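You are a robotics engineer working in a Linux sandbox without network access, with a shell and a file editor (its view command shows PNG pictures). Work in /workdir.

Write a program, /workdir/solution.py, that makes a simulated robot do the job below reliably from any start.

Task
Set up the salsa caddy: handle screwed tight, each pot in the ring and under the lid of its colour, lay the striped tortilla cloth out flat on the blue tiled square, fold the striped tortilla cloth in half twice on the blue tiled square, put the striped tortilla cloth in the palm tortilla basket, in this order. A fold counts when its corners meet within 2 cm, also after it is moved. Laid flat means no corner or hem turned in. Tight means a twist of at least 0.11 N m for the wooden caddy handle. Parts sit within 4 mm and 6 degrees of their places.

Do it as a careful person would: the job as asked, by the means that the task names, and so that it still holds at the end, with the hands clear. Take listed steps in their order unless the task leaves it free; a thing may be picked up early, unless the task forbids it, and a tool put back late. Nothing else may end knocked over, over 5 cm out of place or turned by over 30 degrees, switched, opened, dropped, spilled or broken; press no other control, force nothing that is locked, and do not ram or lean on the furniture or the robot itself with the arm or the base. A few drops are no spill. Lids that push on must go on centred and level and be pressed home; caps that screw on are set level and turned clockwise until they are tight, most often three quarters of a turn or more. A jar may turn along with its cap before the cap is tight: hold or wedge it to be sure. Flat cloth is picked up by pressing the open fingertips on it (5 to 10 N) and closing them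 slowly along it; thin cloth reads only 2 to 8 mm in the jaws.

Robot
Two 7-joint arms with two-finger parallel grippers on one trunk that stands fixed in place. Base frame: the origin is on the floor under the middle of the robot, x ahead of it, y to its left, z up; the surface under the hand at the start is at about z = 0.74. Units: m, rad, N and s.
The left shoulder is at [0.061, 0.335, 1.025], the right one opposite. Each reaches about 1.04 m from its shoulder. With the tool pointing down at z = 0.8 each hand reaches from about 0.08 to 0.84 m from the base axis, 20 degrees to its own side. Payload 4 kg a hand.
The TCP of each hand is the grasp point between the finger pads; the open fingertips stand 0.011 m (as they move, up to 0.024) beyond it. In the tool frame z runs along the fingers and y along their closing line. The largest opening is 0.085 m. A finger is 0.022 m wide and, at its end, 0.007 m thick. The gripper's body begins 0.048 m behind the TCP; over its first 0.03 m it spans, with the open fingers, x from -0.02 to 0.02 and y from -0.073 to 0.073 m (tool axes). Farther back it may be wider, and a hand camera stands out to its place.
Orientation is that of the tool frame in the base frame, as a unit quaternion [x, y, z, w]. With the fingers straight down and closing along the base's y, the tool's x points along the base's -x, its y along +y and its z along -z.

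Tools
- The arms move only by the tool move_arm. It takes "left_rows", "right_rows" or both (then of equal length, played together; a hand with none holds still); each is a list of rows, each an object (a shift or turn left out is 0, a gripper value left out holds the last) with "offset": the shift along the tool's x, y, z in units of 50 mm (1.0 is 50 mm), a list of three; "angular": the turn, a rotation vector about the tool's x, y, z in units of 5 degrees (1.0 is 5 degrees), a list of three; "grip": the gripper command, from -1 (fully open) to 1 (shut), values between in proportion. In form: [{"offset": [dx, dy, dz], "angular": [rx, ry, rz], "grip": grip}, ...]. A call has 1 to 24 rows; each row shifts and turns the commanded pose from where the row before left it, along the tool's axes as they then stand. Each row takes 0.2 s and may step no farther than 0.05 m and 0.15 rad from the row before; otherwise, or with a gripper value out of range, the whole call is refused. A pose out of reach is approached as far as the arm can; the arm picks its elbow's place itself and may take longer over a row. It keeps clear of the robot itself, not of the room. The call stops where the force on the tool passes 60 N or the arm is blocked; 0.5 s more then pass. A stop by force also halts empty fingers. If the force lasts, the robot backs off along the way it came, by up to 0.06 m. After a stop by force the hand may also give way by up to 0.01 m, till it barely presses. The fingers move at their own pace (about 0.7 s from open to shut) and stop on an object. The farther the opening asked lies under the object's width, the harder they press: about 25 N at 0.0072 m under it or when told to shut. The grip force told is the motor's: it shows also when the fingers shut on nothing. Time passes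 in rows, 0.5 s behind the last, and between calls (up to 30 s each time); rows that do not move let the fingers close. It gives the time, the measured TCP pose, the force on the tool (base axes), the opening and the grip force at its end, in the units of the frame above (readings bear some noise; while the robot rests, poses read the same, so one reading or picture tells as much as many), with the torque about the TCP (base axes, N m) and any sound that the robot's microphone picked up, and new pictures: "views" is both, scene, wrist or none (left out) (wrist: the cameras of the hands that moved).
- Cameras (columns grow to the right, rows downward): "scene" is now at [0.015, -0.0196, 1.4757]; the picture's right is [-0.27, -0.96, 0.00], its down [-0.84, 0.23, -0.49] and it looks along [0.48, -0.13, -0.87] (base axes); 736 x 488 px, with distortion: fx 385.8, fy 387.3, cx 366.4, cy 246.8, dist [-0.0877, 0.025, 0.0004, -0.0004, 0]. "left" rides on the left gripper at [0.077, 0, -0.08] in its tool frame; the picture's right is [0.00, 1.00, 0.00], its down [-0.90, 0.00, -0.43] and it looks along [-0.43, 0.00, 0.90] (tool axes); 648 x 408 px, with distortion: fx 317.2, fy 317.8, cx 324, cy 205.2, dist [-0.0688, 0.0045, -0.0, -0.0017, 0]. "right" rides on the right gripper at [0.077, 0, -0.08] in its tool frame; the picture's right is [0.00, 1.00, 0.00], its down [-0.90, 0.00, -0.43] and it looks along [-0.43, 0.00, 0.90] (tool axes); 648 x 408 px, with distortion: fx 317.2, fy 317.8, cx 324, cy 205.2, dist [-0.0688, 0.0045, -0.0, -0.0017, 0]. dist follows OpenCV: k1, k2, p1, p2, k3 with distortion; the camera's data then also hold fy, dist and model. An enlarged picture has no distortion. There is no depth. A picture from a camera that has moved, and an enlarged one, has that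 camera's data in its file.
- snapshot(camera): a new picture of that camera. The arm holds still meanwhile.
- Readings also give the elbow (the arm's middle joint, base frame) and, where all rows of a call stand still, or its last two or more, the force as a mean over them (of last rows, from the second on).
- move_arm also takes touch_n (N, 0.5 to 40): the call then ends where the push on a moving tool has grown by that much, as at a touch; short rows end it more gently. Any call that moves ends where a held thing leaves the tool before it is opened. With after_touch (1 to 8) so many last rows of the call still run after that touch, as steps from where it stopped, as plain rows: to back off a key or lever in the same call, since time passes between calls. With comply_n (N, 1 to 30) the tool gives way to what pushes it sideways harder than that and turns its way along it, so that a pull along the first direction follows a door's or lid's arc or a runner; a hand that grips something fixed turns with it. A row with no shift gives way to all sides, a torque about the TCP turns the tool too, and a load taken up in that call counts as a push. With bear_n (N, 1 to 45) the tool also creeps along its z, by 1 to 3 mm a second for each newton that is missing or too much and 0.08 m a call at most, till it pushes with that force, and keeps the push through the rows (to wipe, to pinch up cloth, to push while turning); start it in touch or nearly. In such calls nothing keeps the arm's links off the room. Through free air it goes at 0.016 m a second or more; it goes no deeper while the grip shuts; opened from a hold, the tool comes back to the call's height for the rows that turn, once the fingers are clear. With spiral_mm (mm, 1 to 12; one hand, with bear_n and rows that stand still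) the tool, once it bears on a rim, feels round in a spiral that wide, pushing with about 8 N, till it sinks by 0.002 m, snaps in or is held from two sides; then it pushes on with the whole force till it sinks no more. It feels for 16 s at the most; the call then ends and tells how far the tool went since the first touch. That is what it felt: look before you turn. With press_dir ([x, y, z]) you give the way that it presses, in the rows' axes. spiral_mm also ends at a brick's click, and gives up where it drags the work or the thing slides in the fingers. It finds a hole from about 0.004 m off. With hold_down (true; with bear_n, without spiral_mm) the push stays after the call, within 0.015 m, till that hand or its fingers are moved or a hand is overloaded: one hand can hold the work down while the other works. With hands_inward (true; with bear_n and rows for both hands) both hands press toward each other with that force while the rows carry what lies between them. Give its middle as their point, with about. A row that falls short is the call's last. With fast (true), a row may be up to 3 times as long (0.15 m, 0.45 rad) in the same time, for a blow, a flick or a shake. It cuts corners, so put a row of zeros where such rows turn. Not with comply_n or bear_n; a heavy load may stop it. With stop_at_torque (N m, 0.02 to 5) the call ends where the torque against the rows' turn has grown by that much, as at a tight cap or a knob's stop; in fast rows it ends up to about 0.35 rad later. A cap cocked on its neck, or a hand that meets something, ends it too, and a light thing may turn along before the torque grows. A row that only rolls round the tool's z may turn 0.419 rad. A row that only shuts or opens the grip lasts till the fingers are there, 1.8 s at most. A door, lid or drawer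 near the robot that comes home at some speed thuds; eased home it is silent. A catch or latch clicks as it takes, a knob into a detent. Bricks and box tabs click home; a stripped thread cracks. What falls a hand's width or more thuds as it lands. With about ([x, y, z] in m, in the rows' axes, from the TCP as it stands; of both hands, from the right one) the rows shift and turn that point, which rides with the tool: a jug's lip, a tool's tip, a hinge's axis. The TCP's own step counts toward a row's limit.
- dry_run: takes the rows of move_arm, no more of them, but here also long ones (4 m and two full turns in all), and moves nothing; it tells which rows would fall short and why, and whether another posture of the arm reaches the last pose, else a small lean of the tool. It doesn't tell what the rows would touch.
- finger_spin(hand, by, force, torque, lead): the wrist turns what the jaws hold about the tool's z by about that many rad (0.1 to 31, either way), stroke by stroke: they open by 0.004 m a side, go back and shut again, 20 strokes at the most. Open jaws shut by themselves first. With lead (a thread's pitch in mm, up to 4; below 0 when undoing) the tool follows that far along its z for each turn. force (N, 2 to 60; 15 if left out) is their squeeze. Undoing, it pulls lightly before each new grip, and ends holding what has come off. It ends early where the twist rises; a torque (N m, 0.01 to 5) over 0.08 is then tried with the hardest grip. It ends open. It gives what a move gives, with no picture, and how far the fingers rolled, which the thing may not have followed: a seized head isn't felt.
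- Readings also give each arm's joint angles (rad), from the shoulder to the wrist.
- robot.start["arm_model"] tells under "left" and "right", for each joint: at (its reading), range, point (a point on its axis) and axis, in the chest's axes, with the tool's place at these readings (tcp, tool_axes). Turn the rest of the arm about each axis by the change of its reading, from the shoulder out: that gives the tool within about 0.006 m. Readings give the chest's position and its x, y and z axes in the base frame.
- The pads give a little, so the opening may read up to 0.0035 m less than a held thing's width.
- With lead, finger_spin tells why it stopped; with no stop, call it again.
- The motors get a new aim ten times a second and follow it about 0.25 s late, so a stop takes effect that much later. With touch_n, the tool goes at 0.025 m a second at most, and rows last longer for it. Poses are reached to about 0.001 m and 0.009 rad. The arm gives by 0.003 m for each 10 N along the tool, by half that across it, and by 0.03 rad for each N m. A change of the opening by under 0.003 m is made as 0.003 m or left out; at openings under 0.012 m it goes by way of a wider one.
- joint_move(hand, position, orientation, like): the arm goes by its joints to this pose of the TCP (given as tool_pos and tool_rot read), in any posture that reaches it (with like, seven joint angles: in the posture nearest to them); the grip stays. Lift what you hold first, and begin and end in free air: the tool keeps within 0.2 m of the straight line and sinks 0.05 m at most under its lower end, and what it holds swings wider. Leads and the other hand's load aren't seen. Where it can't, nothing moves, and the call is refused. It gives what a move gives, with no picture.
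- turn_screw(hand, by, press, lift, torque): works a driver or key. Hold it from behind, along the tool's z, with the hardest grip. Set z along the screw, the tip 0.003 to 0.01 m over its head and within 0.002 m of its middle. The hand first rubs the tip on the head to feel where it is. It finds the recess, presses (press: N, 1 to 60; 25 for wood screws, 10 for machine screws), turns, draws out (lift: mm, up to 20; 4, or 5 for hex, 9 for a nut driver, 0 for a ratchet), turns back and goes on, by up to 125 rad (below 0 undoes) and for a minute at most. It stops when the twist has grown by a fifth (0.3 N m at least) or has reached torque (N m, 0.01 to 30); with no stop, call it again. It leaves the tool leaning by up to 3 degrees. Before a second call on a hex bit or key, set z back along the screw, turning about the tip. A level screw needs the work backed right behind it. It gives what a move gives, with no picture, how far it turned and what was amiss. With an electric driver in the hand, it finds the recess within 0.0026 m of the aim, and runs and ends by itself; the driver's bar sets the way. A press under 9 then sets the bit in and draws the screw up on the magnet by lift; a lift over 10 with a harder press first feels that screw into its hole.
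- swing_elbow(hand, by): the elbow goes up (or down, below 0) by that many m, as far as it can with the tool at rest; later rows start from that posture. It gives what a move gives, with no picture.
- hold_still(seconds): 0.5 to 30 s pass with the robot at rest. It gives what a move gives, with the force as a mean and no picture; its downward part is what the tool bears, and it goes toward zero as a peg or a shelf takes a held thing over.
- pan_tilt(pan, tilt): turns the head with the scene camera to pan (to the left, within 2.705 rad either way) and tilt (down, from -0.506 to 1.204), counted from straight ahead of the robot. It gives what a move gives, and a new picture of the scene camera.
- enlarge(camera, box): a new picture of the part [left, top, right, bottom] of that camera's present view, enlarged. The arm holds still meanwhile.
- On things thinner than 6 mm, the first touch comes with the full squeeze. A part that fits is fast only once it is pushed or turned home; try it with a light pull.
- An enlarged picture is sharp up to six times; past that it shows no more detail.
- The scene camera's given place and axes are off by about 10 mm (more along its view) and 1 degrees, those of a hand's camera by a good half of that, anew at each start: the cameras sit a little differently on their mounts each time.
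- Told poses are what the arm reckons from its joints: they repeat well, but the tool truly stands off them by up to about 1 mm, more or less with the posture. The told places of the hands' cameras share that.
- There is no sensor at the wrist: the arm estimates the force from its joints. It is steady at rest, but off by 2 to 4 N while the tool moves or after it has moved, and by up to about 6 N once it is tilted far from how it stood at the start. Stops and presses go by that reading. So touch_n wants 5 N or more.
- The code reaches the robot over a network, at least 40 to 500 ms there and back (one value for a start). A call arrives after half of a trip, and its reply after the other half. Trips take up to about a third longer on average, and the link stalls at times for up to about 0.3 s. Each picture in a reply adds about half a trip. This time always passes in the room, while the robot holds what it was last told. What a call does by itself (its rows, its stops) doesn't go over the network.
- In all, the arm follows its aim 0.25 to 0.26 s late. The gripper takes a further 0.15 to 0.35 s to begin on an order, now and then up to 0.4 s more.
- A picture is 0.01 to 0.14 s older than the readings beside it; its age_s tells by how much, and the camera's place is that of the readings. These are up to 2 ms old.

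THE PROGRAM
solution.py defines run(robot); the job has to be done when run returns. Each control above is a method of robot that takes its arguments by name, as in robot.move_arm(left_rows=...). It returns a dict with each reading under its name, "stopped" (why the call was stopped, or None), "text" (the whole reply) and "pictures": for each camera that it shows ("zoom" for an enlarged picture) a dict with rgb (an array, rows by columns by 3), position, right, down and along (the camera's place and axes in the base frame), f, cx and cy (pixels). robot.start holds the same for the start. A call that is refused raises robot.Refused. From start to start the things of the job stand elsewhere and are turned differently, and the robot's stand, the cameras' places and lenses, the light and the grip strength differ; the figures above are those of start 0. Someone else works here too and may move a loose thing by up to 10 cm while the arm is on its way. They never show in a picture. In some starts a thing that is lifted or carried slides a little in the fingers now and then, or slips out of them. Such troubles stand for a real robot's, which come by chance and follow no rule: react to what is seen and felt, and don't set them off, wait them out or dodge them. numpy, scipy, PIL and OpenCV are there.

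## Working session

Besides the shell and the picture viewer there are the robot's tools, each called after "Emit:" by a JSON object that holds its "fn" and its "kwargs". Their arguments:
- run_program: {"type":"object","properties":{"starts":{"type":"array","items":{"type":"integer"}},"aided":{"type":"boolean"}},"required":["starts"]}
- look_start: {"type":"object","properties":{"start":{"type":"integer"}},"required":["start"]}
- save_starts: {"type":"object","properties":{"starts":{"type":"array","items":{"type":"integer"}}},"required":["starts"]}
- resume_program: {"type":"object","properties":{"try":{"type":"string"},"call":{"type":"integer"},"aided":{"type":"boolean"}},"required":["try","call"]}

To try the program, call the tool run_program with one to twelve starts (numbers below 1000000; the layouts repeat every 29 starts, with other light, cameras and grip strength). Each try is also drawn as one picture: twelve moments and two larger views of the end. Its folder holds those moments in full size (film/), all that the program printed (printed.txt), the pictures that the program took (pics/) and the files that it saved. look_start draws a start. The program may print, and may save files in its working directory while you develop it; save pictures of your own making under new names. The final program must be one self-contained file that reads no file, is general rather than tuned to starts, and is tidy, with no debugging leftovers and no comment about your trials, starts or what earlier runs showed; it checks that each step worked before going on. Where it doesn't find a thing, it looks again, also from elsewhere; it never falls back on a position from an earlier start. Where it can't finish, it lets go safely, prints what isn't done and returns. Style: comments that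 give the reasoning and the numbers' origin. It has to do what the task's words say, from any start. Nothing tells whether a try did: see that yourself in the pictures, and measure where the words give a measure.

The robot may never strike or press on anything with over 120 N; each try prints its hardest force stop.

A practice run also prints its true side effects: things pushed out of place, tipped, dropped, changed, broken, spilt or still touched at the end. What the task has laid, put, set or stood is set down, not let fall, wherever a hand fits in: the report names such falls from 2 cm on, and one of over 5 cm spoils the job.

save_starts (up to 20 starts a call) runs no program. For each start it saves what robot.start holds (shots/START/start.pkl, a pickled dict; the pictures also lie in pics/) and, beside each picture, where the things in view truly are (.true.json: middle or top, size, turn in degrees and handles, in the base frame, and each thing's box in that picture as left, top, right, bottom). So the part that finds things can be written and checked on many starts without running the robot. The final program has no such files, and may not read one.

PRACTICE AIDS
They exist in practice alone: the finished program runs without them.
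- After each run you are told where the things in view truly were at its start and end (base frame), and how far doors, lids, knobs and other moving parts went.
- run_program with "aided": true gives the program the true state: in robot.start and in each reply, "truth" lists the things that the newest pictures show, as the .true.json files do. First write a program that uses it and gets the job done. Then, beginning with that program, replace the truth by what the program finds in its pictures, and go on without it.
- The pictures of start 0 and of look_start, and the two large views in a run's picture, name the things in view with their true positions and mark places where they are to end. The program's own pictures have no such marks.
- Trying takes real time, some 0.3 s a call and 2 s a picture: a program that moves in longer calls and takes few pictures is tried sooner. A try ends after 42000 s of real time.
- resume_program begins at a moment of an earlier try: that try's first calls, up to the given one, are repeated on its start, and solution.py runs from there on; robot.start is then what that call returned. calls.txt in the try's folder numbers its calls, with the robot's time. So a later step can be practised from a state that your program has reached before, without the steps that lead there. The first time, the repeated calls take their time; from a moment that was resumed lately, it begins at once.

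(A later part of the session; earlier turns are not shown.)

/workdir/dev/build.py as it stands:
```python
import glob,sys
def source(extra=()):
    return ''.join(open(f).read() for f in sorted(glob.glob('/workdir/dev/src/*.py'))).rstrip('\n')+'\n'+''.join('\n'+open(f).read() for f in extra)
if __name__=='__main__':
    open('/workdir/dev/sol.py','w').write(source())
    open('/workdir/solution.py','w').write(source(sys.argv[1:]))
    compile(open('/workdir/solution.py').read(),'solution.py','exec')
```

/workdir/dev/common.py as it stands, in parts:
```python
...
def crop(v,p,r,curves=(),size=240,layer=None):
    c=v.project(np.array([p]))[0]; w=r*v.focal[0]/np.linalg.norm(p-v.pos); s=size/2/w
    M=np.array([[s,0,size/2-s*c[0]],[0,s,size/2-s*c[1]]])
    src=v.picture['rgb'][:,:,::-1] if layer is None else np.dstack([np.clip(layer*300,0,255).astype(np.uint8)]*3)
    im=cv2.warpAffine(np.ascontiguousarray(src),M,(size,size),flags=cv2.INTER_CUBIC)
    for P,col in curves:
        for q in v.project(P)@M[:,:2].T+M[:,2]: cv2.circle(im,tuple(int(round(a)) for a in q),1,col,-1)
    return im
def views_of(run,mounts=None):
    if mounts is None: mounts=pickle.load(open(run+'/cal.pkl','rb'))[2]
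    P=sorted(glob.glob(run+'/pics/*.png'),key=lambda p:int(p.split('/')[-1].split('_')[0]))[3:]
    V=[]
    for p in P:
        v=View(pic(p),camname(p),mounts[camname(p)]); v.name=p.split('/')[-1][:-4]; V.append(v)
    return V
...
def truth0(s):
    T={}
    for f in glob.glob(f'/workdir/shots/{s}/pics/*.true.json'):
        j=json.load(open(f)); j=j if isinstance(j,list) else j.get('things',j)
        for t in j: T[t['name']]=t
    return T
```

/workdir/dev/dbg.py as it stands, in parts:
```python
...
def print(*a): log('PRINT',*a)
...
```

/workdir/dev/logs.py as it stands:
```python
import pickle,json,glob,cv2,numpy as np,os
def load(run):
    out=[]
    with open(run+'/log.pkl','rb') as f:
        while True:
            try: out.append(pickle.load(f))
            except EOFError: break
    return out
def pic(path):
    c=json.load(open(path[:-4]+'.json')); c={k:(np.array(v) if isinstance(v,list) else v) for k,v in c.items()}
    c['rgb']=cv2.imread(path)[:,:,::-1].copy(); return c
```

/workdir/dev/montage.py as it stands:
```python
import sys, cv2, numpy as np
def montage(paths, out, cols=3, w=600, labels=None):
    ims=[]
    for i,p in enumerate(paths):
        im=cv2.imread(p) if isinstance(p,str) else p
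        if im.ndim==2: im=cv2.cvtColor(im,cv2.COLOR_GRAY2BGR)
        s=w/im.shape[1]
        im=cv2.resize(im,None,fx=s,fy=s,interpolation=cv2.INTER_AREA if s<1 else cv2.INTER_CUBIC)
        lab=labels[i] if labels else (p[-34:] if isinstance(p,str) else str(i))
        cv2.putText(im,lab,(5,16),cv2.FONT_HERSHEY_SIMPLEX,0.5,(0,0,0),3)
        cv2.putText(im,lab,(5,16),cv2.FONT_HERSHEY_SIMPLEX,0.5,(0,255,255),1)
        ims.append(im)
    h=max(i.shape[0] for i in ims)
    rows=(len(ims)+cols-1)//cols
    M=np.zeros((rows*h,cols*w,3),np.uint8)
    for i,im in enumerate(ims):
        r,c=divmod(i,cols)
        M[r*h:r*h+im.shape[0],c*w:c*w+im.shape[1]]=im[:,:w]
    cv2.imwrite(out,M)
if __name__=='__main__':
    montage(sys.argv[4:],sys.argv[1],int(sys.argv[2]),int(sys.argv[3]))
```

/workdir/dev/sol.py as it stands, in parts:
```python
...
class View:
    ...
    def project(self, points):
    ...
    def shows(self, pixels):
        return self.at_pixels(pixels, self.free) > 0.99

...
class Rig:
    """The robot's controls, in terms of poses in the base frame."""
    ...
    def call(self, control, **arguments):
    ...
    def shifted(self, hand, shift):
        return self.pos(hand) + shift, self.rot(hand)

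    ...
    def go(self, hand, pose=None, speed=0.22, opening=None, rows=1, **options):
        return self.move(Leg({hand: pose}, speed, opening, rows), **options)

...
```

```bash
cd /workdir/runs && sed -n '15,45p' 035_start85/out.txt | cut -c1-220; for r in 029 030 031 032 033 034; do echo == $r; grep -E "move_arm|hold" ${r}_start85/out.txt | cut -c1-150 | head -8; done
```

```text
  #14 move_arm t=519.3 real=238  r[20] p=[0.4221, -0.3611, 0.8337] F=[-1.6, -1.4, 1.0] Mz=-0.2 o=0.0851 g=0.1 q7=2.351 e=[0.247, -0.324, 1.4021]  
  #15 snapshot right
NOTE stands red lid s0.98 t2/0 e[ 0.6 -0.3 -0.7] 1.0 0.0003
  #16 move_arm t=522.6 real=242  r[4] p=[0.4217, -0.3616, 0.8067] F=[-1.2, 0.8, 1.9] Mz=-0.16 o=0.0364 g=0.0 q7=2.367 e=[0.27, -0.3281, 1.3889]  
  #17 move_arm t=524.4 real=244 {'touch_n': 8} r[4] p=[0.4214, -0.3606, 0.7868] F=[-0.3, 0.5, -0.6] Mz=-0.23 o=0.0364 g=0.1 q7=2.381 e=[0.286, -0.332, 1.3798]  
  #18 move_arm t=532.0 real=253  r[4] p=[0.4216, -0.3606, 0.7873] F=[-0.5, 0.6, -0.5] Mz=-0.25 o=0.018 g=18.8 q7=2.381 e=[0.286, -0.332, 1.3798]  
  #19 move_arm t=534.0 real=256  r[4] p=[0.42, -0.3608, 0.8076] F=[-1.4, 0.1, -0.5] Mz=-0.33 o=0.0173 g=17.8 q7=2.358 e=[0.268, -0.329, 1.3901]  
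  #20 move_arm t=539.8 real=266  r[24] p=[0.5273, -0.1676, 0.8549] F=[1.3, -0.3, -0.5] Mz=-0.09 o=0.0173 g=18.6 q7=2.424 e=[0.297, -0.2469, 1.363]  
  #21 move_arm t=543.2 real=272  r[12] p=[0.6183, -0.1243, 0.8553] F=[-0.4, 1.2, -2.2] Mz=-0.42 o=0.0173 g=18.6 q7=2.683 e=[0.357, -0.232, 1.3059]  
  #22 snapshot right
NOTE base 22 25
  #23 move_arm t=545.1 real=275  r[1] p=[0.6181, -0.1232, 0.8519] F=[0.9, 1.2, -1.6] Mz=-0.32 o=0.0173 g=18.4 q7=2.679 e=[0.358, -0.2311, 1.3051]  
  #24 move_arm t=546.4 real=285  r[1] p=[0.6179, -0.123, 0.8362] F=[-2.4, -0.5, 11.8] Mz=-0.24 o=0.0176 g=19.0 q7=2.676 e=[0.3631, -0.2301, 1.2989]  
NOTE seat red lid (0, 0) 0.0022
  #25 move_arm t=548.7 real=316  r[1] p=[0.6177, -0.1232, 0.8362] F=[0.2, 0.4, 0.0] Mz=-0.25 o=0.0356 g=0.1 q7=2.676 e=[0.3631, -0.2301, 1.2989]  
  #26 move_arm t=550.9 real=332  r[6] p=[0.6175, -0.1239, 0.9326] F=[-0.3, 0.4, -0.9] Mz=-0.28 o=0.0356 g=0.0 q7=2.672 e=[0.339, -0.242, 1.3271]  
  #27 move_arm t=556.7 real=381  r[24] p=[0.4296, 0.0303, 0.9738] F=[0.5, -1.2, -0.6] Mz=-0.12 o=0.0851 g=0.0 q7=-0.583 e=[0.102, -0.1201, 1.387]  
  #28 snapshot right
  #29 move_arm t=559.6 real=398  r[5] p=[0.4103, -0.171, 0.9729] F=[0.9, 2.1, 1.5] Mz=-0.44 o=0.0851 g=0.0 q7=-0.387 e=[0.0841, -0.262, 1.4388]  
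  #30 snapshot right
  #31 move_arm t=562.4 real=418  r[5] p=[0.4294, -0.3704, 0.973] F=[1.2, 1.6, 0.7] Mz=-0.33 o=0.0851 g=0.1 q7=0.374 e=[0.0991, -0.297, 1.4429]  
  #32 snapshot right
  #33 move_arm t=565.9 real=443  r[5] p=[0.6292, -0.3104, 0.9752] F=[2.3, 1.8, 1.0] Mz=-0.41 o=0.0851 g=0.1 q7=0.396 e=[0.2689, -0.21, 1.3702]  
  #34 snapshot right
  #35 move_arm t=569.2 real=468  r[4] p=[0.5407, -0.1713, 0.9719] F=[0.4, 2.1, 0.4] Mz=-0.35 o=0.0851 g=0.1 q7=0.07 e=[0.175, -0.161, 1.393]  
  #36 snapshot right
  #37 move_arm t=571.9 real=485  r[4] p=[0.6304, -0.03, 0.9734] F=[2.4, -0.3, 0.6] Mz=-0.14 o=0.0851 g=0.0 q7=-0.185 e=[0.246, -0.086, 1.3128]  
  #38 snapshot right
NOTE layout stud [-0.8 -1. ] red lid s0.69 t11/0 e[-2.6 -3.5  0.8] | green pot s0.93 t1/0 e[-0.3 -0.5 -0.7] | white pot s0.79 t1/0 e[ 0.2 -0.5 -0.4] H 0.64 loose gl0.95 wl0.97 rl0.69
PRINT place: the red lid is not seen in its place
  #39 joint_move t=580.8 real=541 {'hand': 'right'} r[0] p=[0.4602, -0.4005, 1.0495] F=[0.3, 1.2, -0.1] Mz=-0.32 o=0.0851 g=0.0 q7=0.183 e=[0.1582, -0.354, 1.433]  
== 029
  #1 move_arm t=447.3 real=512  r[7] p=[0.5709, -0.2773, 0.7853] F=[0.0, -2.2, 2.4] Mz=-0.25 o=0.0569 g=19.9 q7=0.714 e=[0.408, -0.3361, 1.2618]  
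  #3 move_arm t=450.7 real=542  r[8] p=[0.5699, -0.2771, 0.7871] F=[-1.5, -1.1, -0.2] Mz=-0.16 o=0.0569 g=19.5 q7=0.707 e=[0.4001, -0.337, 1.273]  
  #5 move_arm t=453.8 real=555  r[7] p=[0.5678, -0.2772, 0.7892] F=[1.0, -0.2, 0.0] Mz=-0.2 o=0.0569 g=20.2 q7=0.7 e=[0.3929, -0.337, 1.282]  
  #7 move_arm t=457.1 real=568  r[8] p=[0.5665, -0.2765, 0.7902] F=[0.2, -0.6, -1.2] Mz=-0.21 o=0.0569 g=19.7 q7=0.691 e=[0.3839, -0.3382, 1.293]  
  #9 move_arm t=460.3 real=582  r[7] p=[0.5652, -0.2777, 0.791] F=[1.1, 0.6, -1.0] Mz=-0.18 o=0.0569 g=19.4 q7=0.688 e=[0.3791, -0.3399, 1.3002]  
  #11 move_arm t=463.8 real=598  r[9] p=[0.5641, -0.2776, 0.7927] F=[-0.9, -0.5, -1.1] Mz=-0.01 o=0.0569 g=19.3 q7=0.677 e=[0.37, -0.3381, 1.3088]  
  #13 move_arm t=467.0 real=617  r[7] p=[0.5621, -0.2767, 0.7939] F=[1.3, -1.1, -1.8] Mz=-0.06 o=0.0569 g=19.6 q7=0.675 e=[0.363, -0.3408, 1.3171]  
  #15 move_arm t=470.1 real=637  r[7] p=[0.5602, -0.2774, 0.7939] F=[1.3, -1.3, -2.7] Mz=-0.24 o=0.0569 g=19.9 q7=0.66 e=[0.3559, -0.3368, 1.3229]  
== 030
  #2 move_arm t=530.9 real=262  r[4] p=[0.6169, -0.1237, 0.8383] F=[0.1, 0.2, 1.0] Mz=-0.13 o=0.018 g=19.3 q7=2.522 e=[0.3781, -0.2701, 1.2941]  
  #4 move_arm t=533.3 real=275  r[1] p=[0.6172, -0.1236, 0.8389] F=[0.9, -0.2, 0.7] Mz=-0.12 o=0.0364 g=0.0 q7=2.524 e=[0.3779, -0.27, 1.2931]  
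  #6 move_arm t=536.2 real=312  r[5] p=[0.6167, -0.124, 0.8791] F=[-0.1, -0.5, -1.9] Mz=-0.1 o=0.0799 g=0.1 q7=2.532 e=[0.3669, -0.274, 1.307]  
  #8 hold_still t=546.1 real=336 {'seconds': 8}  
== 031
  #2 move_arm t=530.9 real=6  r[3] p=[0.6168, -0.1238, 0.8395] F=[-0.3, -0.6, -0.2] Mz=-0.32 o=0.018 g=19.3 q7=2.522 e=[0.3771, -0.2701, 1.2951]  
  #3 move_arm t=536.7 real=14  r[24] p=[0.6167, -0.1236, 0.8373] F=[1.2, 0.4, -0.9] Mz=-0.31 o=0.018 g=19.5 q7=2.522 e=[0.378, -0.2701, 1.294]  
  #4 move_arm t=542.5 real=22  r[24] p=[0.6167, -0.1239, 0.8352] F=[2.5, -0.3, -1.0] Mz=-0.25 o=0.018 g=18.7 q7=2.52 e=[0.3789, -0.27, 1.2928]  
  #5 move_arm t=544.1 real=24  r[3] p=[0.6166, -0.1238, 0.8352] F=[2.5, -0.4, -1.0] Mz=-0.25 o=0.018 g=18.6 q7=2.52 e=[0.3789, -0.27, 1.2928]  
  #7 move_arm t=546.4 real=38  r[1] p=[0.6169, -0.124, 0.834] F=[2.4, 0.1, -0.8] Mz=-0.09 o=0.0364 g=0.1 q7=2.522 e=[0.38, -0.2701, 1.2908]  
  #9 move_arm t=549.2 real=87  r[5] p=[0.6172, -0.1239, 0.8747] F=[0.6, 0.3, 0.3] Mz=-0.18 o=0.0799 g=0.1 q7=2.531 e=[0.3681, -0.2731, 1.3061]  
  #11 hold_still t=559.0 real=269 {'seconds': 8}  
== 032
  #2 move_arm t=530.3 real=18  r[1] p=[0.6175, -0.1234, 0.8326] F=[0.0, -0.4, 3.8] Mz=-0.21 o=0.018 g=19.3 q7=2.52 e=[0.38, -0.2691, 1.2908]  
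  #4 move_arm t=532.6 real=50  r[1] p=[0.6162, -0.1236, 0.8305] F=[1.7, -0.1, 0.7] Mz=-0.15 o=0.0364 g=0.0 q7=2.519 e=[0.3799, -0.27, 1.2911]  
  #6 move_arm t=535.4 real=54  r[5] p=[0.6162, -0.1242, 0.8705] F=[0.0, 0.1, -2.5] Mz=-0.26 o=0.0799 g=0.1 q7=2.529 e=[0.3689, -0.273, 1.305]  
  #8 hold_still t=545.1 real=66 {'seconds': 8}  
== 033
  #1 move_arm t=530.5 real=9  r[6] p=[0.6171, -0.1236, 0.8335] F=[1.0, 0.6, 0.5] Mz=-0.16 o=0.018 g=18.6 q7=2.52 e=[0.3792, -0.27, 1.2922]  
  #3 move_arm t=532.7 real=23  r[2] p=[0.6175, -0.1235, 0.8332] F=[0.4, -0.1, 5.6] Mz=-0.11 o=0.018 g=19.1 q7=2.52 e=[0.3801, -0.2701, 1.2922]  
  #5 move_arm t=535.4 real=34  r[1] p=[0.6175, -0.1235, 0.8332] F=[1.7, 0.6, 1.2] Mz=-0.08 o=0.0364 g=0.1 q7=2.52 e=[0.3801, -0.2701, 1.2922]  
  #7 move_arm t=538.2 real=43  r[5] p=[0.6175, -0.1238, 0.8701] F=[1.3, -0.7, -1.9] Mz=-0.33 o=0.0805 g=0.0 q7=2.529 e=[0.3691, -0.2728, 1.3049]  
  #9 hold_still t=547.9 real=74 {'seconds': 8}  
== 034
  #1 move_arm t=529.5 real=8  r[1] p=[0.6171, -0.1239, 0.834] F=[1.3, 2.5, -0.1] Mz=-0.2 o=0.018 g=19.5 q7=2.522 e=[0.3801, -0.2689, 1.2912]  
  #3 hold_still t=534.3 real=27 {'seconds': 3}  
  #5 move_arm t=536.6 real=32  r[1] p=[0.617, -0.1239, 0.8337] F=[1.8, 1.9, 0.2] Mz=-0.18 o=0.0364 g=0.1 q7=2.522 e=[0.3801, -0.2689, 1.2912]  
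  #7 move_arm t=539.4 real=36  r[5] p=[0.6171, -0.124, 0.8729] F=[0.4, 0.1, -1.2] Mz=-0.07 o=0.0799 g=0.0 q7=2.531 e=[0.368, -0.273, 1.306]  
  #9 hold_still t=549.1 real=47 {'seconds': 8}  
```

View /workdir/runs/035_start85/film.png

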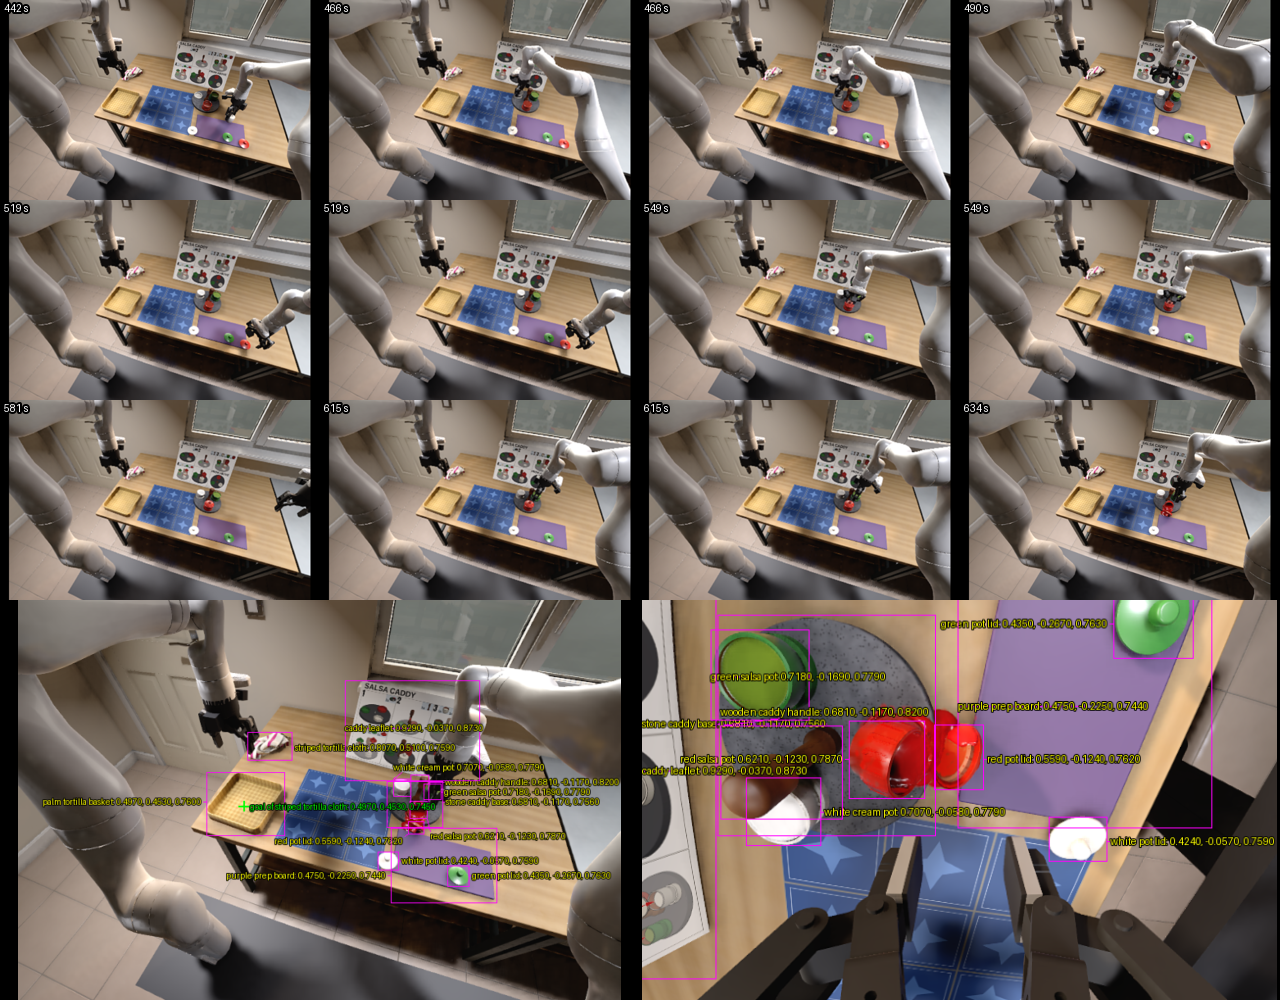

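```bash
cd /workdir/dev && sed -n '57,100p' ../runs/035_start85/out.txt | cut -c1-250; cat > t.py <<'E'
from common import *
run='/workdir/runs/035_start85'
V=views_of(run); V=[v for v in V if v.camera=='right']
p=np.array([0.617,-0.123,0.79])
V=[v for v in V if v.shows(v.project(np.array([p])))[0]]
montage([crop(v,p,.06,size=260) for v in V],'../view/a.png',6,260,[v.name for v in V])
E
python3 t.py
```

```text
  #51 snapshot right
NOTE layout stud [-0.3 -0.9] red lid s0.70 t7/0 e[-0.4 -3.1  0.7] | green pot s0.94 t1/0 e[-0.2 -0.6 -0.9] | white pot s0.83 t0/0 e[ 0.  -0.5 -0.4] H 0.66 loose gl0.95 wl0.95 rl0.70
  #52 move_arm t=603.1 real=667  r[3] p=[0.6064, -0.1383, 0.9594] F=[1.5, -1.1, -0.3] Mz=-0.05 o=0.0851 g=0.0 q7=-0.353 e=[0.282, -0.251, 1.3728]  
  #53 snapshot right
  #54 move_arm t=605.5 real=679  r[3] p=[0.5258, -0.0921, 0.9495] F=[0.9, -0.5, 0.4] Mz=-0.25 o=0.0851 g=0.0 q7=-0.74 e=[0.2001, -0.2151, 1.4051]  
  #55 snapshot right
  #56 move_arm t=608.6 real=696  r[3] p=[0.5265, -0.183, 0.9493] F=[1.3, -0.5, 1.3] Mz=-0.24 o=0.0851 g=0.1 q7=-0.274 e=[0.1849, -0.2989, 1.425]  
  #57 snapshot right
NOTE closer red lid s0.70 t7/0 e[-0.4 -3.1  0.7] red lid s0.79 t10/0 e[ 1.5 -3.7  2.2]
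  #58 move_arm t=614.9 real=727  r[17] p=[0.6246, -0.1371, 0.8816] F=[0.6, 1.0, 1.4] Mz=-0.12 o=0.0851 g=0.1 q7=-1.85 e=[0.359, -0.2101, 1.2959]  
  #59 snapshot right
NOTE stands red lid s0.70 t10/0 e[ 1.5 -3.7  2.2] 0.7378 0.0014
  #60 move_arm t=618.2 real=744  r[4] p=[0.6216, -0.1334, 0.8552] F=[0.8, -0.8, 0.3] Mz=-0.1 o=0.0364 g=0.0 q7=-1.836 e=[0.3639, -0.206, 1.2882]  
  #61 move_arm t=620.0 real=754 {'touch_n': 8} r[4] p=[0.6208, -0.1306, 0.8354] F=[0.7, -3.0, -0.5] Mz=-0.16 o=0.0367 g=0.0 q7=-1.831 e=[0.367, -0.2021, 1.2832]  
  #62 move_arm t=622.3 real=777  r[4] p=[0.6208, -0.1306, 0.8363] F=[0.3, -3.1, -0.1] Mz=-0.15 o=0.018 g=19.7 q7=-1.831 e=[0.3659, -0.202, 1.2829]  
  #63 move_arm t=625.7 real=814  r[12] p=[0.6175, -0.124, 0.8566] F=[-0.9, -1.1, -1.4] Mz=-0.32 o=0.0176 g=20.2 q7=-1.958 e=[0.3341, -0.1618, 1.2969]  
  #64 move_arm t=629.0 real=966  r[24] p=[0.561, -0.1306, 0.8273] F=[0.0, 0.8, 0.3] Mz=-0.18 o=0.0032 g=1.8 q7=-1.545 e=[0.3142, -0.1791, 1.325] stopped in row 12 (right hand): the held thing left the tool; the commanded pose is now the measured one 
  #65 move_arm t=630.8 real=1083  r[1] p=[0.5608, -0.1299, 0.8294] F=[-1.7, 0.7, 3.7] Mz=-0.3 o=0.036 g=0.0 q7=-1.545 e=[0.312, -0.1799, 1.3259]  
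  #66 move_arm t=633.7 real=1294  r[6] p=[0.5613, -0.1304, 0.937] F=[0.9, -0.2, -1.3] Mz=-0.21 o=0.036 g=0.1 q7=-1.595 e=[0.2762, -0.196, 1.3601]  
PRINT place: stopped in row 12 (right hand): the held thing left the tool; the commanded pose is now the measured one
Traceback (most recent call last):
  File "solution.py", line 1800, in run
    for colour in COLOURS: persist(caddy.place,'lid',colour,tries=2)
                           ~~~~~~~^^^^^^^^^^^^^^^^^^^^^^^^^^^^^^^^^^
  File "solution.py", line 1708, in persist
    return step(*arguments)
  File "solution.py", line 1002, in place
    self.bring(layout.loose[kind, colour], goal, yaw - turn + np.clip(turn, -WRIST_LIMIT, WRIST_LIMIT))
    ~~~~~~~~~~^^^^^^^^^^^^^^^^^^^^^^^^^^^^^^^^^^^^^^^^^^^^^^^^^^^^^^^^^^^^^^^^^^^^^^^^^^^^^^^^^^^^^^^^^
  File "solution.py", line 904, in bring
    self.follow(way)
    ~~~~~~~~~~~^^^^^
  File "solution.py", line 883, in follow
    self.rig.move(*(Leg({self.hand: pose}, speed) for pose, speed in zip(poses, speeds)))
    ~~~~~~~~~~~~~^^^^^^^^^^^^^^^^^^^^^^^^^^^^^^^^^^^^^^^^^^^^^^^^^^^^^^^^^^^^^^^^^^^^^^^^
  File "solution.py", line 441, in move
    raise (Slipped if "left the tool" in reply["stopped"] else Trouble)(reply["stopped"])
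<run_path>.Slipped: stopped in row 12 (right hand): the held thing left the tool; the commanded pose is now the measured one

END stone caddy base [0.681, -0.117, 0.756] 0 [0.74, 0.772]
END red salsa pot [0.621, -0.123, 0.787] 66 [0.742, 0.832]
END green salsa pot [0.718, -0.169, 0.779] 0 [0.758, 0.8]
END white cream pot [0.707, -0.058, 0.779] 0 [0.758, 0.8]
END red pot lid [0.559, -0.124, 0.762] 120 [0.718, 0.806]
```

View /workdir/view/a.png

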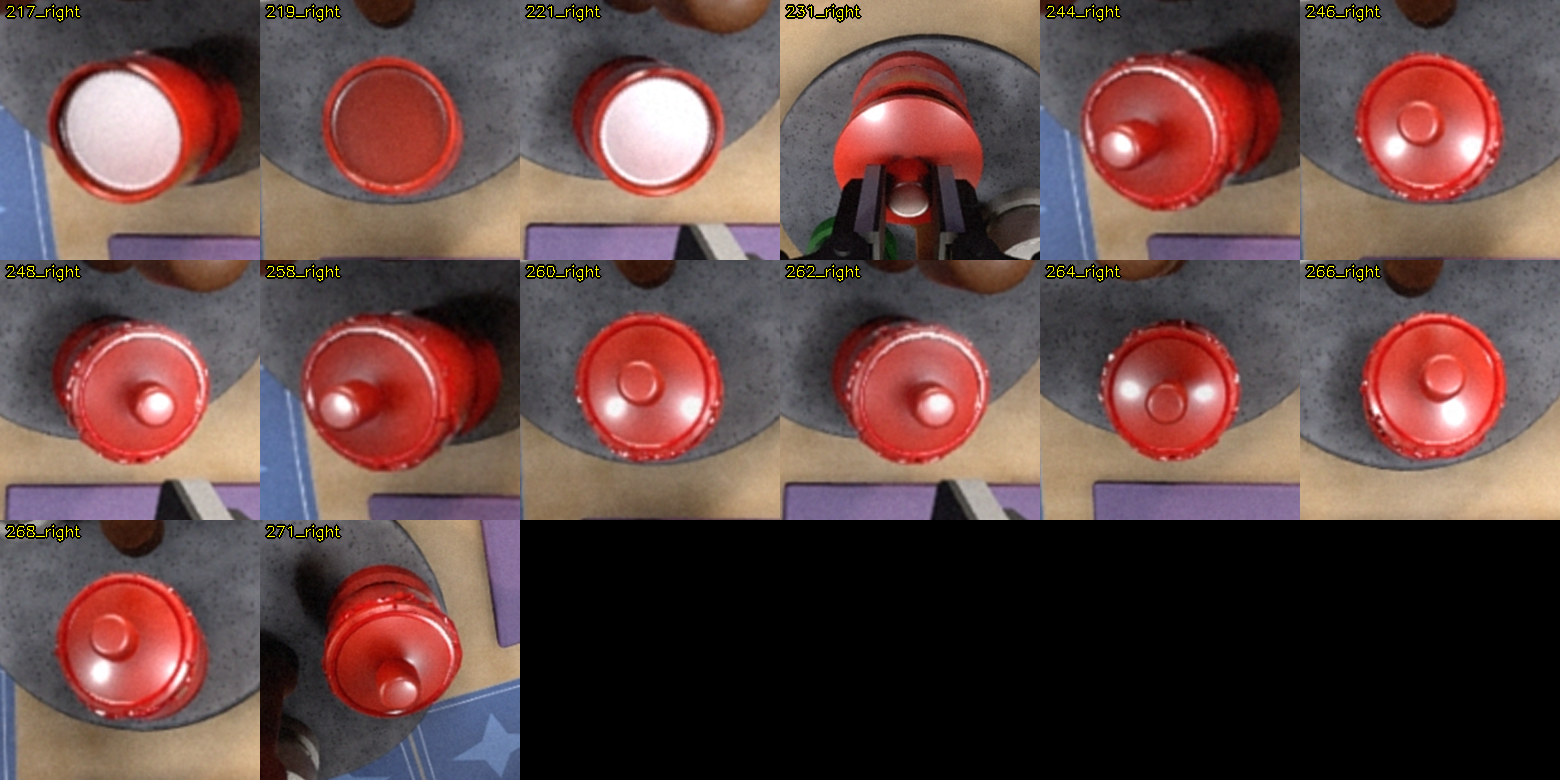

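```bash
cd /workdir/runs && for r in $(grep -l "NOTE closer .* pot" */out.txt); do echo "== $r"; grep -A13 -m1 "NOTE closer .* pot" $r | grep -v -E "snapshot|NOTE held|NOTE stands" | cut -c1-135; done 2>/dev/null | head -120
```

```text
== 010_start24/out.txt
NOTE closer red pot s1.00 t14/14 e[ 0.2 -0.8 -0.4] red pot s1.00 t13/14 e[ 0.5 -1.  -0.6]
  #97 move_arm t=287.0 real=287  r[1] p=[0.4141, -0.22, 0.9802] F=[-0.3, 0.9, 2.8] Mz=-0.19 o=0.0851 g=0.1 q7=-0.644 e=[0.1169, -0.4119
  #98 joint_move t=293.6 real=293 {'hand': 'right'} r[0] p=[0.4601, -0.4, 1.0499] F=[1.2, -0.2, 0.2] Mz=-0.1 o=0.0851 g=0.0 q7=0.175 e=
  #99 move_arm t=296.3 real=295  r[9] p=[0.4743, -0.1743, 0.8251] F=[-1.5, 0.6, 1.4] Mz=-0.01 o=0.0851 g=0.1 q7=-0.182 e=[0.336, -0.269
  #101 move_arm t=298.3 real=297  r[3] p=[0.47, -0.1729, 0.8025] F=[-1.5, -1.1, 1.7] Mz=-0.16 o=0.0726 g=0.0 q7=-0.183 e=[0.3439, -0.26
  #102 move_arm t=300.0 real=299 {'touch_n': 8} r[5] p=[0.4668, -0.1746, 0.783] F=[-1.0, 0.0, 1.6] Mz=0.07 o=0.0726 g=0.1 q7=-0.182 e=[
  #103 move_arm t=302.2 real=302  r[4] p=[0.4668, -0.1744, 0.7834] F=[-1.2, 0.2, 1.9] Mz=0.08 o=0.0566 g=21.6 q7=-0.182 e=[0.3521, -0.2
  #105 move_arm t=303.8 real=306  r[3] p=[0.4667, -0.1748, 0.8008] F=[-0.5, 0.0, -0.3] Mz=-0.3 o=0.0566 g=21.3 q7=-0.182 e=[0.3431, -0.
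  #106 move_arm t=309.3 real=323  r[24] p=[0.7125, -0.3133, 0.8274] F=[-0.2, 0.4, 1.4] Mz=-0.04 o=0.0566 g=21.4 q7=-0.162 e=[0.4178, -0
  #107 move_arm t=311.6 real=327  r[8] p=[0.6643, -0.3963, 0.8281] F=[0.1, -0.7, 0.5] Mz=-0.13 o=0.0566 g=21.9 q7=-0.171 e=[0.3878, -0.
== 010_start27/out.txt
NOTE closer white pot s0.99 t19/18 e[ 0.5  0.9 -0. ] white pot s1.00 t18/18 e[ 1.1  1.1 -0.2]
  #152 move_arm t=358.2 real=371  r[1] p=[0.533, -0.3239, 0.9797] F=[0.6, 1.1, -0.6] Mz=-0.03 o=0.0851 g=0.1 q7=0.466 e=[0.1999, -0.256
  #153 joint_move t=361.1 real=373 {'hand': 'right'} r[0] p=[0.4598, -0.3995, 1.0495] F=[0.8, 1.9, -0.1] Mz=-0.09 o=0.0851 g=0.1 q7=0.1
  #154 move_arm t=363.9 real=375  r[11] p=[0.587, -0.276, 0.8268] F=[0.0, 1.5, 1.8] Mz=0.0 o=0.0851 g=0.0 q7=0.735 e=[0.4079, -0.337, 1
  #156 move_arm t=366.0 real=378  r[4] p=[0.5782, -0.2751, 0.802] F=[1.0, 0.5, 2.7] Mz=0.1 o=0.0725 g=0.1 q7=0.728 e=[0.4099, -0.338, 1
  #157 move_arm t=367.3 real=379 {'touch_n': 8} r[4] p=[0.5736, -0.2754, 0.7844] F=[0.5, 1.6, 1.2] Mz=0.05 o=0.0725 g=0.2 q7=0.726 e=[0
  #158 move_arm t=369.9 real=382  r[4] p=[0.5736, -0.2753, 0.7845] F=[0.4, 1.6, 1.3] Mz=0.03 o=0.0568 g=25.6 q7=0.726 e=[0.4129, -0.338
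  #160 move_arm t=371.2 real=385  r[3] p=[0.5734, -0.2752, 0.803] F=[0.6, 2.6, -1.3] Mz=-0.09 o=0.0568 g=25.3 q7=0.726 e=[0.407, -0.338
  #161 move_arm t=376.8 real=408  r[24] p=[0.6356, -0.0206, 0.8275] F=[0.6, 1.9, -0.7] Mz=0.02 o=0.0568 g=25.4 q7=0.503 e=[0.3929, -0.1
  #162 move_arm t=378.8 real=414  r[7] p=[0.7061, -0.0548, 0.8277] F=[0.0, 1.8, 0.4] Mz=-0.05 o=0.0568 g=25.3 q7=0.702 e=[0.4297, -0.20
== 028_start65/out.txt
NOTE closer red pot s0.98 t11/12 e[-0.5 -0.3  0.5] red pot s1.00 t11/12 e[-0.3 -0.3  0.2]
  #101 move_arm t=306.1 real=318  r[1] p=[0.3963, -0.1277, 0.9804] F=[0.1, 0.6, 0.4] Mz=-0.14 o=0.0853 g=0.0 q7=-0.646 e=[0.072, -0.279
  #102 joint_move t=311.4 real=322 {'hand': 'right'} r[0] p=[0.4603, -0.3989, 1.0493] F=[-0.8, 2.5, 0.0] Mz=0.04 o=0.0853 g=0.0 q7=0.17
  #103 move_arm t=314.7 real=324  r[11] p=[0.4787, -0.0998, 0.8288] F=[-0.1, 1.6, 0.5] Mz=-0.05 o=0.0853 g=0.0 q7=-0.414 e=[0.297, -0.1
  #105 move_arm t=317.4 real=327  r[4] p=[0.4767, -0.1043, 0.8043] F=[1.1, 1.7, 1.6] Mz=-0.27 o=0.0724 g=0.1 q7=-0.426 e=[0.306, -0.187
  #106 move_arm t=319.2 real=328 {'touch_n': 8} r[5] p=[0.4773, -0.1075, 0.7838] F=[0.2, 1.8, 1.6] Mz=-0.07 o=0.0724 g=0.0 q7=-0.431 e=
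  #107 move_arm t=321.8 real=331  r[4] p=[0.4773, -0.1072, 0.7845] F=[0.0, 2.4, 0.5] Mz=-0.05 o=0.0572 g=30.5 q7=-0.426 e=[0.315, -0.18
  #109 move_arm t=325.6 real=338  r[12] p=[0.4781, -0.1154, 0.8047] F=[-0.5, 1.5, -0.5] Mz=0.02 o=0.0572 g=30.7 q7=-0.274 e=[0.3141, -0
  #110 move_arm t=331.3 real=346  r[24] p=[0.7115, -0.1751, 0.8289] F=[0.7, 3.0, -0.1] Mz=0.11 o=0.0572 g=30.3 q7=-0.148 e=[0.4228, -0.
  #111 move_arm t=334.6 real=350  r[12] p=[0.6993, -0.2696, 0.8289] F=[-0.1, 1.9, -0.9] Mz=0.13 o=0.0572 g=30.9 q7=-0.15 e=[0.41, -0.32
== 028_start66/out.txt
NOTE closer red pot s0.83 t14/15 e[-1.3  0.1 -1.2] red pot s0.97 t12/15 e[-1.4  0.4 -1.3]
  #95 move_arm t=309.9 real=314  r[1] p=[0.3402, -0.1698, 0.9809] F=[0.5, -0.1, -1.1] Mz=0.08 o=0.085 g=0.1 q7=-0.213 e=[-0.0239, -0.23
  #96 joint_move t=317.5 real=320 {'hand': 'right'} r[0] p=[0.46, -0.4, 1.0501] F=[-0.2, 1.2, -1.5] Mz=0.02 o=0.085 g=0.1 q7=0.182 e=[0
  #97 move_arm t=322.1 real=324  r[18] p=[0.4242, -0.1448, 0.8277] F=[-0.5, 0.3, 0.7] Mz=0.09 o=0.085 g=0.0 q7=0.867 e=[0.2929, -0.2409
  #99 move_arm t=324.7 real=326  r[4] p=[0.4216, -0.1516, 0.803] F=[-0.2, 0.4, 1.6] Mz=0.18 o=0.0725 g=0.1 q7=0.836 e=[0.3028, -0.234, 
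  #100 move_arm t=326.6 real=328 {'touch_n': 8} r[5] p=[0.4224, -0.1556, 0.7826] F=[-0.2, -0.3, 1.7] Mz=0.2 o=0.0725 g=0.1 q7=0.813 e=[
  #101 move_arm t=329.9 real=332  r[4] p=[0.4225, -0.1553, 0.7836] F=[-0.2, -0.2, 1.8] Mz=0.21 o=0.0562 g=44.1 q7=0.815 e=[0.313, -0.22
  #103 move_arm t=334.1 real=350  r[14] p=[0.4219, -0.1639, 0.8049] F=[-0.6, 1.9, -1.9] Mz=0.04 o=0.0562 g=44.5 q7=1.011 e=[0.3, -0.301
  #104 move_arm t=339.9 real=381  r[24] p=[0.6326, -0.2661, 0.827] F=[-1.0, 1.1, -1.5] Mz=-0.1 o=0.0558 g=43.1 q7=1.18 e=[0.3799, -0.35
  #105 move_arm t=342.2 real=389  r[7] p=[0.6433, -0.3049, 0.8273] F=[-1.0, 1.5, -2.2] Mz=-0.04 o=0.0558 g=43.4 q7=1.189 e=[0.3822, -0.
== 028_start73/out.txt
NOTE closer green pot s0.99 t16/15 e[ 0.2 -0.1 -0.1] green pot s0.98 t16/15 e[-0.3  0.1 -1.2]
  #121 move_arm t=318.3 real=350  r[1] p=[0.3426, -0.5676, 0.98] F=[-0.5, -0.2, -1.0] Mz=-0.03 o=0.0853 g=0.1 q7=1.421 e=[0.161, -0.364
  #122 joint_move t=323.5 real=353 {'hand': 'right'} r[0] p=[0.4597, -0.3998, 1.0498] F=[1.2, 0.2, 0.1] Mz=-0.19 o=0.0853 g=0.0 q7=0.17
  #123 move_arm t=326.9 real=356  r[14] p=[0.4266, -0.4967, 0.8261] F=[-0.5, 1.1, 0.4] Mz=-0.05 o=0.0853 g=0.1 q7=-0.468 e=[0.2789, -0.
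  #125 move_arm t=328.9 real=358  r[4] p=[0.424, -0.4876, 0.8022] F=[-0.5, 0.9, 1.3] Mz=-0.03 o=0.0721 g=0.0 q7=-0.438 e=[0.29, -0.4569
  #126 move_arm t=330.4 real=360 {'touch_n': 8} r[4] p=[0.4243, -0.4836, 0.7835] F=[-0.6, 0.1, -0.2] Mz=0.05 o=0.0721 g=0.0 q7=-0.44 e=
  #127 move_arm t=332.7 real=363  r[4] p=[0.4243, -0.4838, 0.7833] F=[-0.5, 0.0, -0.5] Mz=0.05 o=0.0568 g=29.7 q7=-0.44 e=[0.3011, -0.4
  #129 move_arm t=336.9 real=391  r[17] p=[0.4233, -0.4723, 0.8049] F=[0.1, 0.3, -2.0] Mz=-0.09 o=0.0568 g=30.0 q7=-0.689 e=[0.285, -0.
  #130 move_arm t=342.4 real=402  r[24] p=[0.6874, -0.4246, 0.819] F=[0.3, 0.5, -2.3] Mz=0.06 o=0.0568 g=29.6 q7=-0.846 e=[0.411, -0.34
  #131 move_arm t=345.8 real=408  r[14] p=[0.7174, -0.3176, 0.8264] F=[0.8, 0.2, -0.6] Mz=-0.03 o=0.0568 g=29.4 q7=-0.922 e=[0.422, -0.
== 028_start76/out.txt
NOTE closer red pot s1.00 t12/13 e[-0.4  0.5 -0.2] red pot s1.00 t13/13 e[-0.4  0.5 -0.4]
  #113 move_arm t=315.2 real=336  r[1] p=[0.374, -0.271, 0.9791] F=[1.1, -1.8, -2.2] Mz=0.03 o=0.0853 g=0.0 q7=-1.021 e=[0.101, -0.5101
  #114 joint_move t=321.1 real=341 {'hand': 'right'} r[0] p=[0.4605, -0.4003, 1.05] F=[1.1, 0.6, 1.3] Mz=-0.02 o=0.0853 g=0.0 q7=0.182 
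  #115 move_arm t=325.9 real=345  r[19] p=[0.4556, -0.2408, 0.8259] F=[0.2, 0.2, 0.1] Mz=-0.13 o=0.0853 g=0.1 q7=-2.384 e=[0.262, -0.20
  #117 move_arm t=328.2 real=348  r[4] p=[0.4547, -0.2467, 0.8027] F=[0.3, 0.0, -0.3] Mz=0.03 o=0.0725 g=0.0 q7=-2.374 e=[0.2759, -0.19
  #118 move_arm t=330.1 real=349 {'touch_n': 8} r[5] p=[0.4551, -0.2509, 0.7841] F=[-0.2, -0.7, 0.0] Mz=0.02 o=0.0725 g=0.1 q7=-2.368 e
  #119 move_arm t=332.6 real=352  r[4] p=[0.4551, -0.2508, 0.7842] F=[-0.1, -0.7, 0.0] Mz=0.03 o=0.0568 g=23.7 q7=-2.368 e=[0.289, -0.1
  #121 move_arm t=336.7 real=360  r[14] p=[0.454, -0.2602, 0.8052] F=[-0.1, 1.4, -2.1] Mz=-0.05 o=0.0568 g=23.8 q7=-2.126 e=[0.2841, -0
  #122 move_arm t=342.1 real=368  r[22] p=[0.5857, -0.3814, 0.8445] F=[-0.6, -0.4, -0.7] Mz=-0.07 o=0.0568 g=23.7 q7=-2.485 e=[0.3431, 
== 028_start82/out.txt
NOTE closer red pot s0.98 t14/14 e[-0.5  0.2 -0.1] red pot s1.00 t14/14 e[-0.3  0.  -0.2]
  #95 move_arm t=294.3 real=334  r[1] p=[0.4153, -0.2199, 0.98] F=[-0.3, 1.0, 0.9] Mz=0.01 o=0.0851 g=0.0 q7=0.045 e=[0.0731, -0.268, 1
  #96 joint_move t=299.6 real=338 {'hand': 'right'} r[0] p=[0.4605, -0.4004, 1.05] F=[0.5, 0.6, -1.5] Mz=-0.02 o=0.0851 g=0.1 q7=0.18 e
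  #97 move_arm t=302.2 real=340  r[9] p=[0.4753, -0.1715, 0.8267] F=[-0.2, -1.4, -0.4] Mz=-0.03 o=0.0851 g=0.1 q7=-0.185 e=[0.338, -0.2
  #99 move_arm t=304.6 real=343  r[4] p=[0.4703, -0.1733, 0.8027] F=[-0.3, 0.0, 1.9] Mz=0.06 o=0.0723 g=0.1 q7=-0.18 e=[0.346, -0.272, 
  #100 move_arm t=306.3 real=345 {'touch_n': 8} r[5] p=[0.4649, -0.1724, 0.7835] F=[0.9, 0.3, 0.6] Mz=0.1 o=0.0723 g=0.0 q7=-0.194 e=[0
  #101 move_arm t=308.8 real=348  r[4] p=[0.465, -0.1726, 0.7839] F=[1.0, 0.4, 0.7] Mz=0.15 o=0.0568 g=26.9 q7=-0.192 e=[0.3529, -0.268
  #103 move_arm t=313.0 real=371  r[15] p=[0.455, -0.1734, 0.805] F=[-0.5, 0.2, -1.9] Mz=-0.01 o=0.0568 g=26.1 q7=-0.283 e=[0.293, -0.2
  #104 move_arm t=318.6 real=385  r[24] p=[0.7015, -0.2644, 0.8268] F=[0.5, 0.4, -0.2] Mz=0.04 o=0.0568 g=27.0 q7=-0.192 e=[0.412, -0.3
  #105 move_arm t=322.3 real=391  r[15] p=[0.6644, -0.3947, 0.8279] F=[0.8, 0.6, -0.9] Mz=-0.06 o=0.0568 g=26.7 q7=-0.171 e=[0.388, -0.
== 028_start85/out.txt
NOTE closer white pot s0.99 t18/18 e[ 0.6 -0.8 -0.2] white pot s1.00 t18/18 e[ 0.4 -1.2 -0.1]
  #147 move_arm t=429.8 real=471  r[1] p=[0.5308, -0.3234, 0.9801] F=[0.5, -0.1, -1.0] Mz=-0.23 o=0.0851 g=0.1 q7=0.468 e=[0.196, -0.26
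  #148 joint_move t=433.0 real=473 {'hand': 'right'} r[0] p=[0.4602, -0.3991, 1.0503] F=[-0.4, 1.0, -1.0] Mz=-0.17 o=0.0851 g=0.0 q7=0.
  #149 move_arm t=436.8 real=476  r[10] p=[0.5856, -0.2782, 0.826] F=[0.7, -1.0, -1.4] Mz=-0.29 o=0.0851 g=0.0 q7=0.731 e=[0.409, -0.33
  #151 move_arm t=439.8 real=479  r[4] p=[0.5785, -0.2773, 0.8025] F=[3.7, -0.7, 0.9] Mz=-0.28 o=0.0724 g=0.0 q7=0.717 e=[0.4121, -0.33
  #152 move_arm t=441.6 real=481 {'touch_n': 8} r[4] p=[0.572, -0.2769, 0.7839] F=[0.9, -3.0, 1.9] Mz=-0.26 o=0.0724 g=0.1 q7=0.719 e=[
  #153 move_arm t=444.9 real=484  r[4] p=[0.5723, -0.277, 0.7846] F=[1.0, -3.0, 2.1] Mz=-0.26 o=0.0569 g=20.1 q7=0.719 e=[0.4151, -0.33
  #155 move_arm t=451.3 real=520  r[19] p=[0.5592, -0.2773, 0.8051] F=[-0.7, 1.4, -1.4] Mz=-0.29 o=0.0569 g=20.4 q7=0.653 e=[0.3439, -0
  #156 move_arm t=457.2 real=544  r[24] p=[0.6094, -0.0275, 0.8278] F=[-0.7, 0.6, -1.5] Mz=-0.22 o=0.0569 g=19.8 q7=0.447 e=[0.377, -0.
  #157 move_arm t=460.7 real=560  r[12] p=[0.7077, -0.059, 0.828] F=[-1.4, 0.7, -0.7] Mz=-0.23 o=0.0569 g=19.7 q7=0.695 e=[0.4309, -0.2
== 028_start86/out.txt
NOTE closer white pot s0.86 t15/16 e[-0.1 -0.4 -0.1] white pot s0.93 t16/16 e[ 0.  -0.2 -0.4]
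  #283 move_arm t=590.3 real=642  r[1] p=[0.3074, -0.5797, 0.9806] F=[-0.7, -1.2, 1.3] Mz=0.0 o=0.0852 g=0.1 q7=1.529 e=[0.158, -0.3691
  #284 joint_move t=595.0 real=646 {'hand': 'right'} r[0] p=[0.4602, -0.4003, 1.0491] F=[-1.4, -0.1, 1.0] Mz=0.17 o=0.0852 g=0.1 q7=0.1
  #285 move_arm t=601.0 real=649  r[23] p=[0.3906, -0.5068, 0.8285] F=[-1.2, 0.1, 1.0] Mz=0.22 o=0.0852 g=0.1 q7=-1.435 e=[0.2729, -0.4
  #287 move_arm t=603.1 real=652  r[4] p=[0.3886, -0.4998, 0.8037] F=[-1.0, 0.0, 1.2] Mz=0.25 o=0.0724 g=0.1 q7=-1.396 e=[0.286, -0.441
  #288 move_arm t=604.7 real=653 {'touch_n': 8} r[5] p=[0.389, -0.4943, 0.7836] F=[-1.6, 0.5, 1.1] Mz=0.2 o=0.0724 g=0.0 q7=-1.386 e=[0
  #289 move_arm t=607.6 real=656  r[4] p=[0.3889, -0.4943, 0.7839] F=[-1.7, 0.3, 1.1] Mz=0.21 o=0.0568 g=22.2 q7=-1.386 e=[0.2941, -0.4
  #291 move_arm t=612.0 real=674  r[17] p=[0.3901, -0.4842, 0.8052] F=[-0.9, -0.4, -0.8] Mz=0.04 o=0.0568 g=21.5 q7=-1.644 e=[0.2799, -
  #292 move_arm t=617.5 real=692  r[24] p=[0.5841, -0.3485, 0.8273] F=[-1.9, -1.1, -1.1] Mz=0.08 o=0.0568 g=21.9 q7=-1.827 e=[0.345, -0
  #293 move_arm t=619.1 real=698  r[5] p=[0.6014, -0.3252, 0.8276] F=[0.2, 0.2, 0.2] Mz=0.12 o=0.0568 g=21.6 q7=-1.841 e=[0.352, -0.265
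```

```bash
cd /workdir/dev && python3 - <<'E'
from common import *
T=truth0(27)
for n in ('white cream pot','white pot lid','red salsa pot'): print(T[n])
E
cat > y4.py <<'E'
MODE='letgo'
def run(robot):
    rig=Rig(robot); h='right'
    z=lambda:rig.call('enlarge',camera=h,box=[174,108,474,408])
    rig.call('hold_still',seconds=1)
    if MODE=='letgo':
        for d in ([0,0,.006],[.03,0,0],[0,0,-.006]): rig.go(h,rig.shifted(h,np.array(d)),.02)
        z(); rig.go(h,opening=(.057,.075),rows=5); z()
    rig.call('hold_still',seconds=2); rig.call('hold_still',seconds=2); z()
E
python3 build.py dbg.py y4.py
```

```text
{'name': 'white cream pot', 'centre': [0.566, -0.276, 0.766], 'size': [0.057, 0.056, 0.042], 'yaw': 142.0, 'tilt': 18, 'foot_top_z': [0.734, 0.799]}
{'name': 'white pot lid', 'centre': [0.424, -0.057, 0.759], 'size': [0.059, 0.059, 0.03], 'yaw': -80.0, 'tilt': 13, 'foot_top_z': [0.737, 0.781], 'box': [-10, 102, 43, 150]}
{'name': 'red salsa pot', 'centre': [0.515, -0.111, 0.769], 'size': [0.057, 0.056, 0.042], 'yaw': -90.0, 'tilt': 0, 'foot_top_z': [0.748, 0.79], 'box': [-16, 176, 24, 222]}
```

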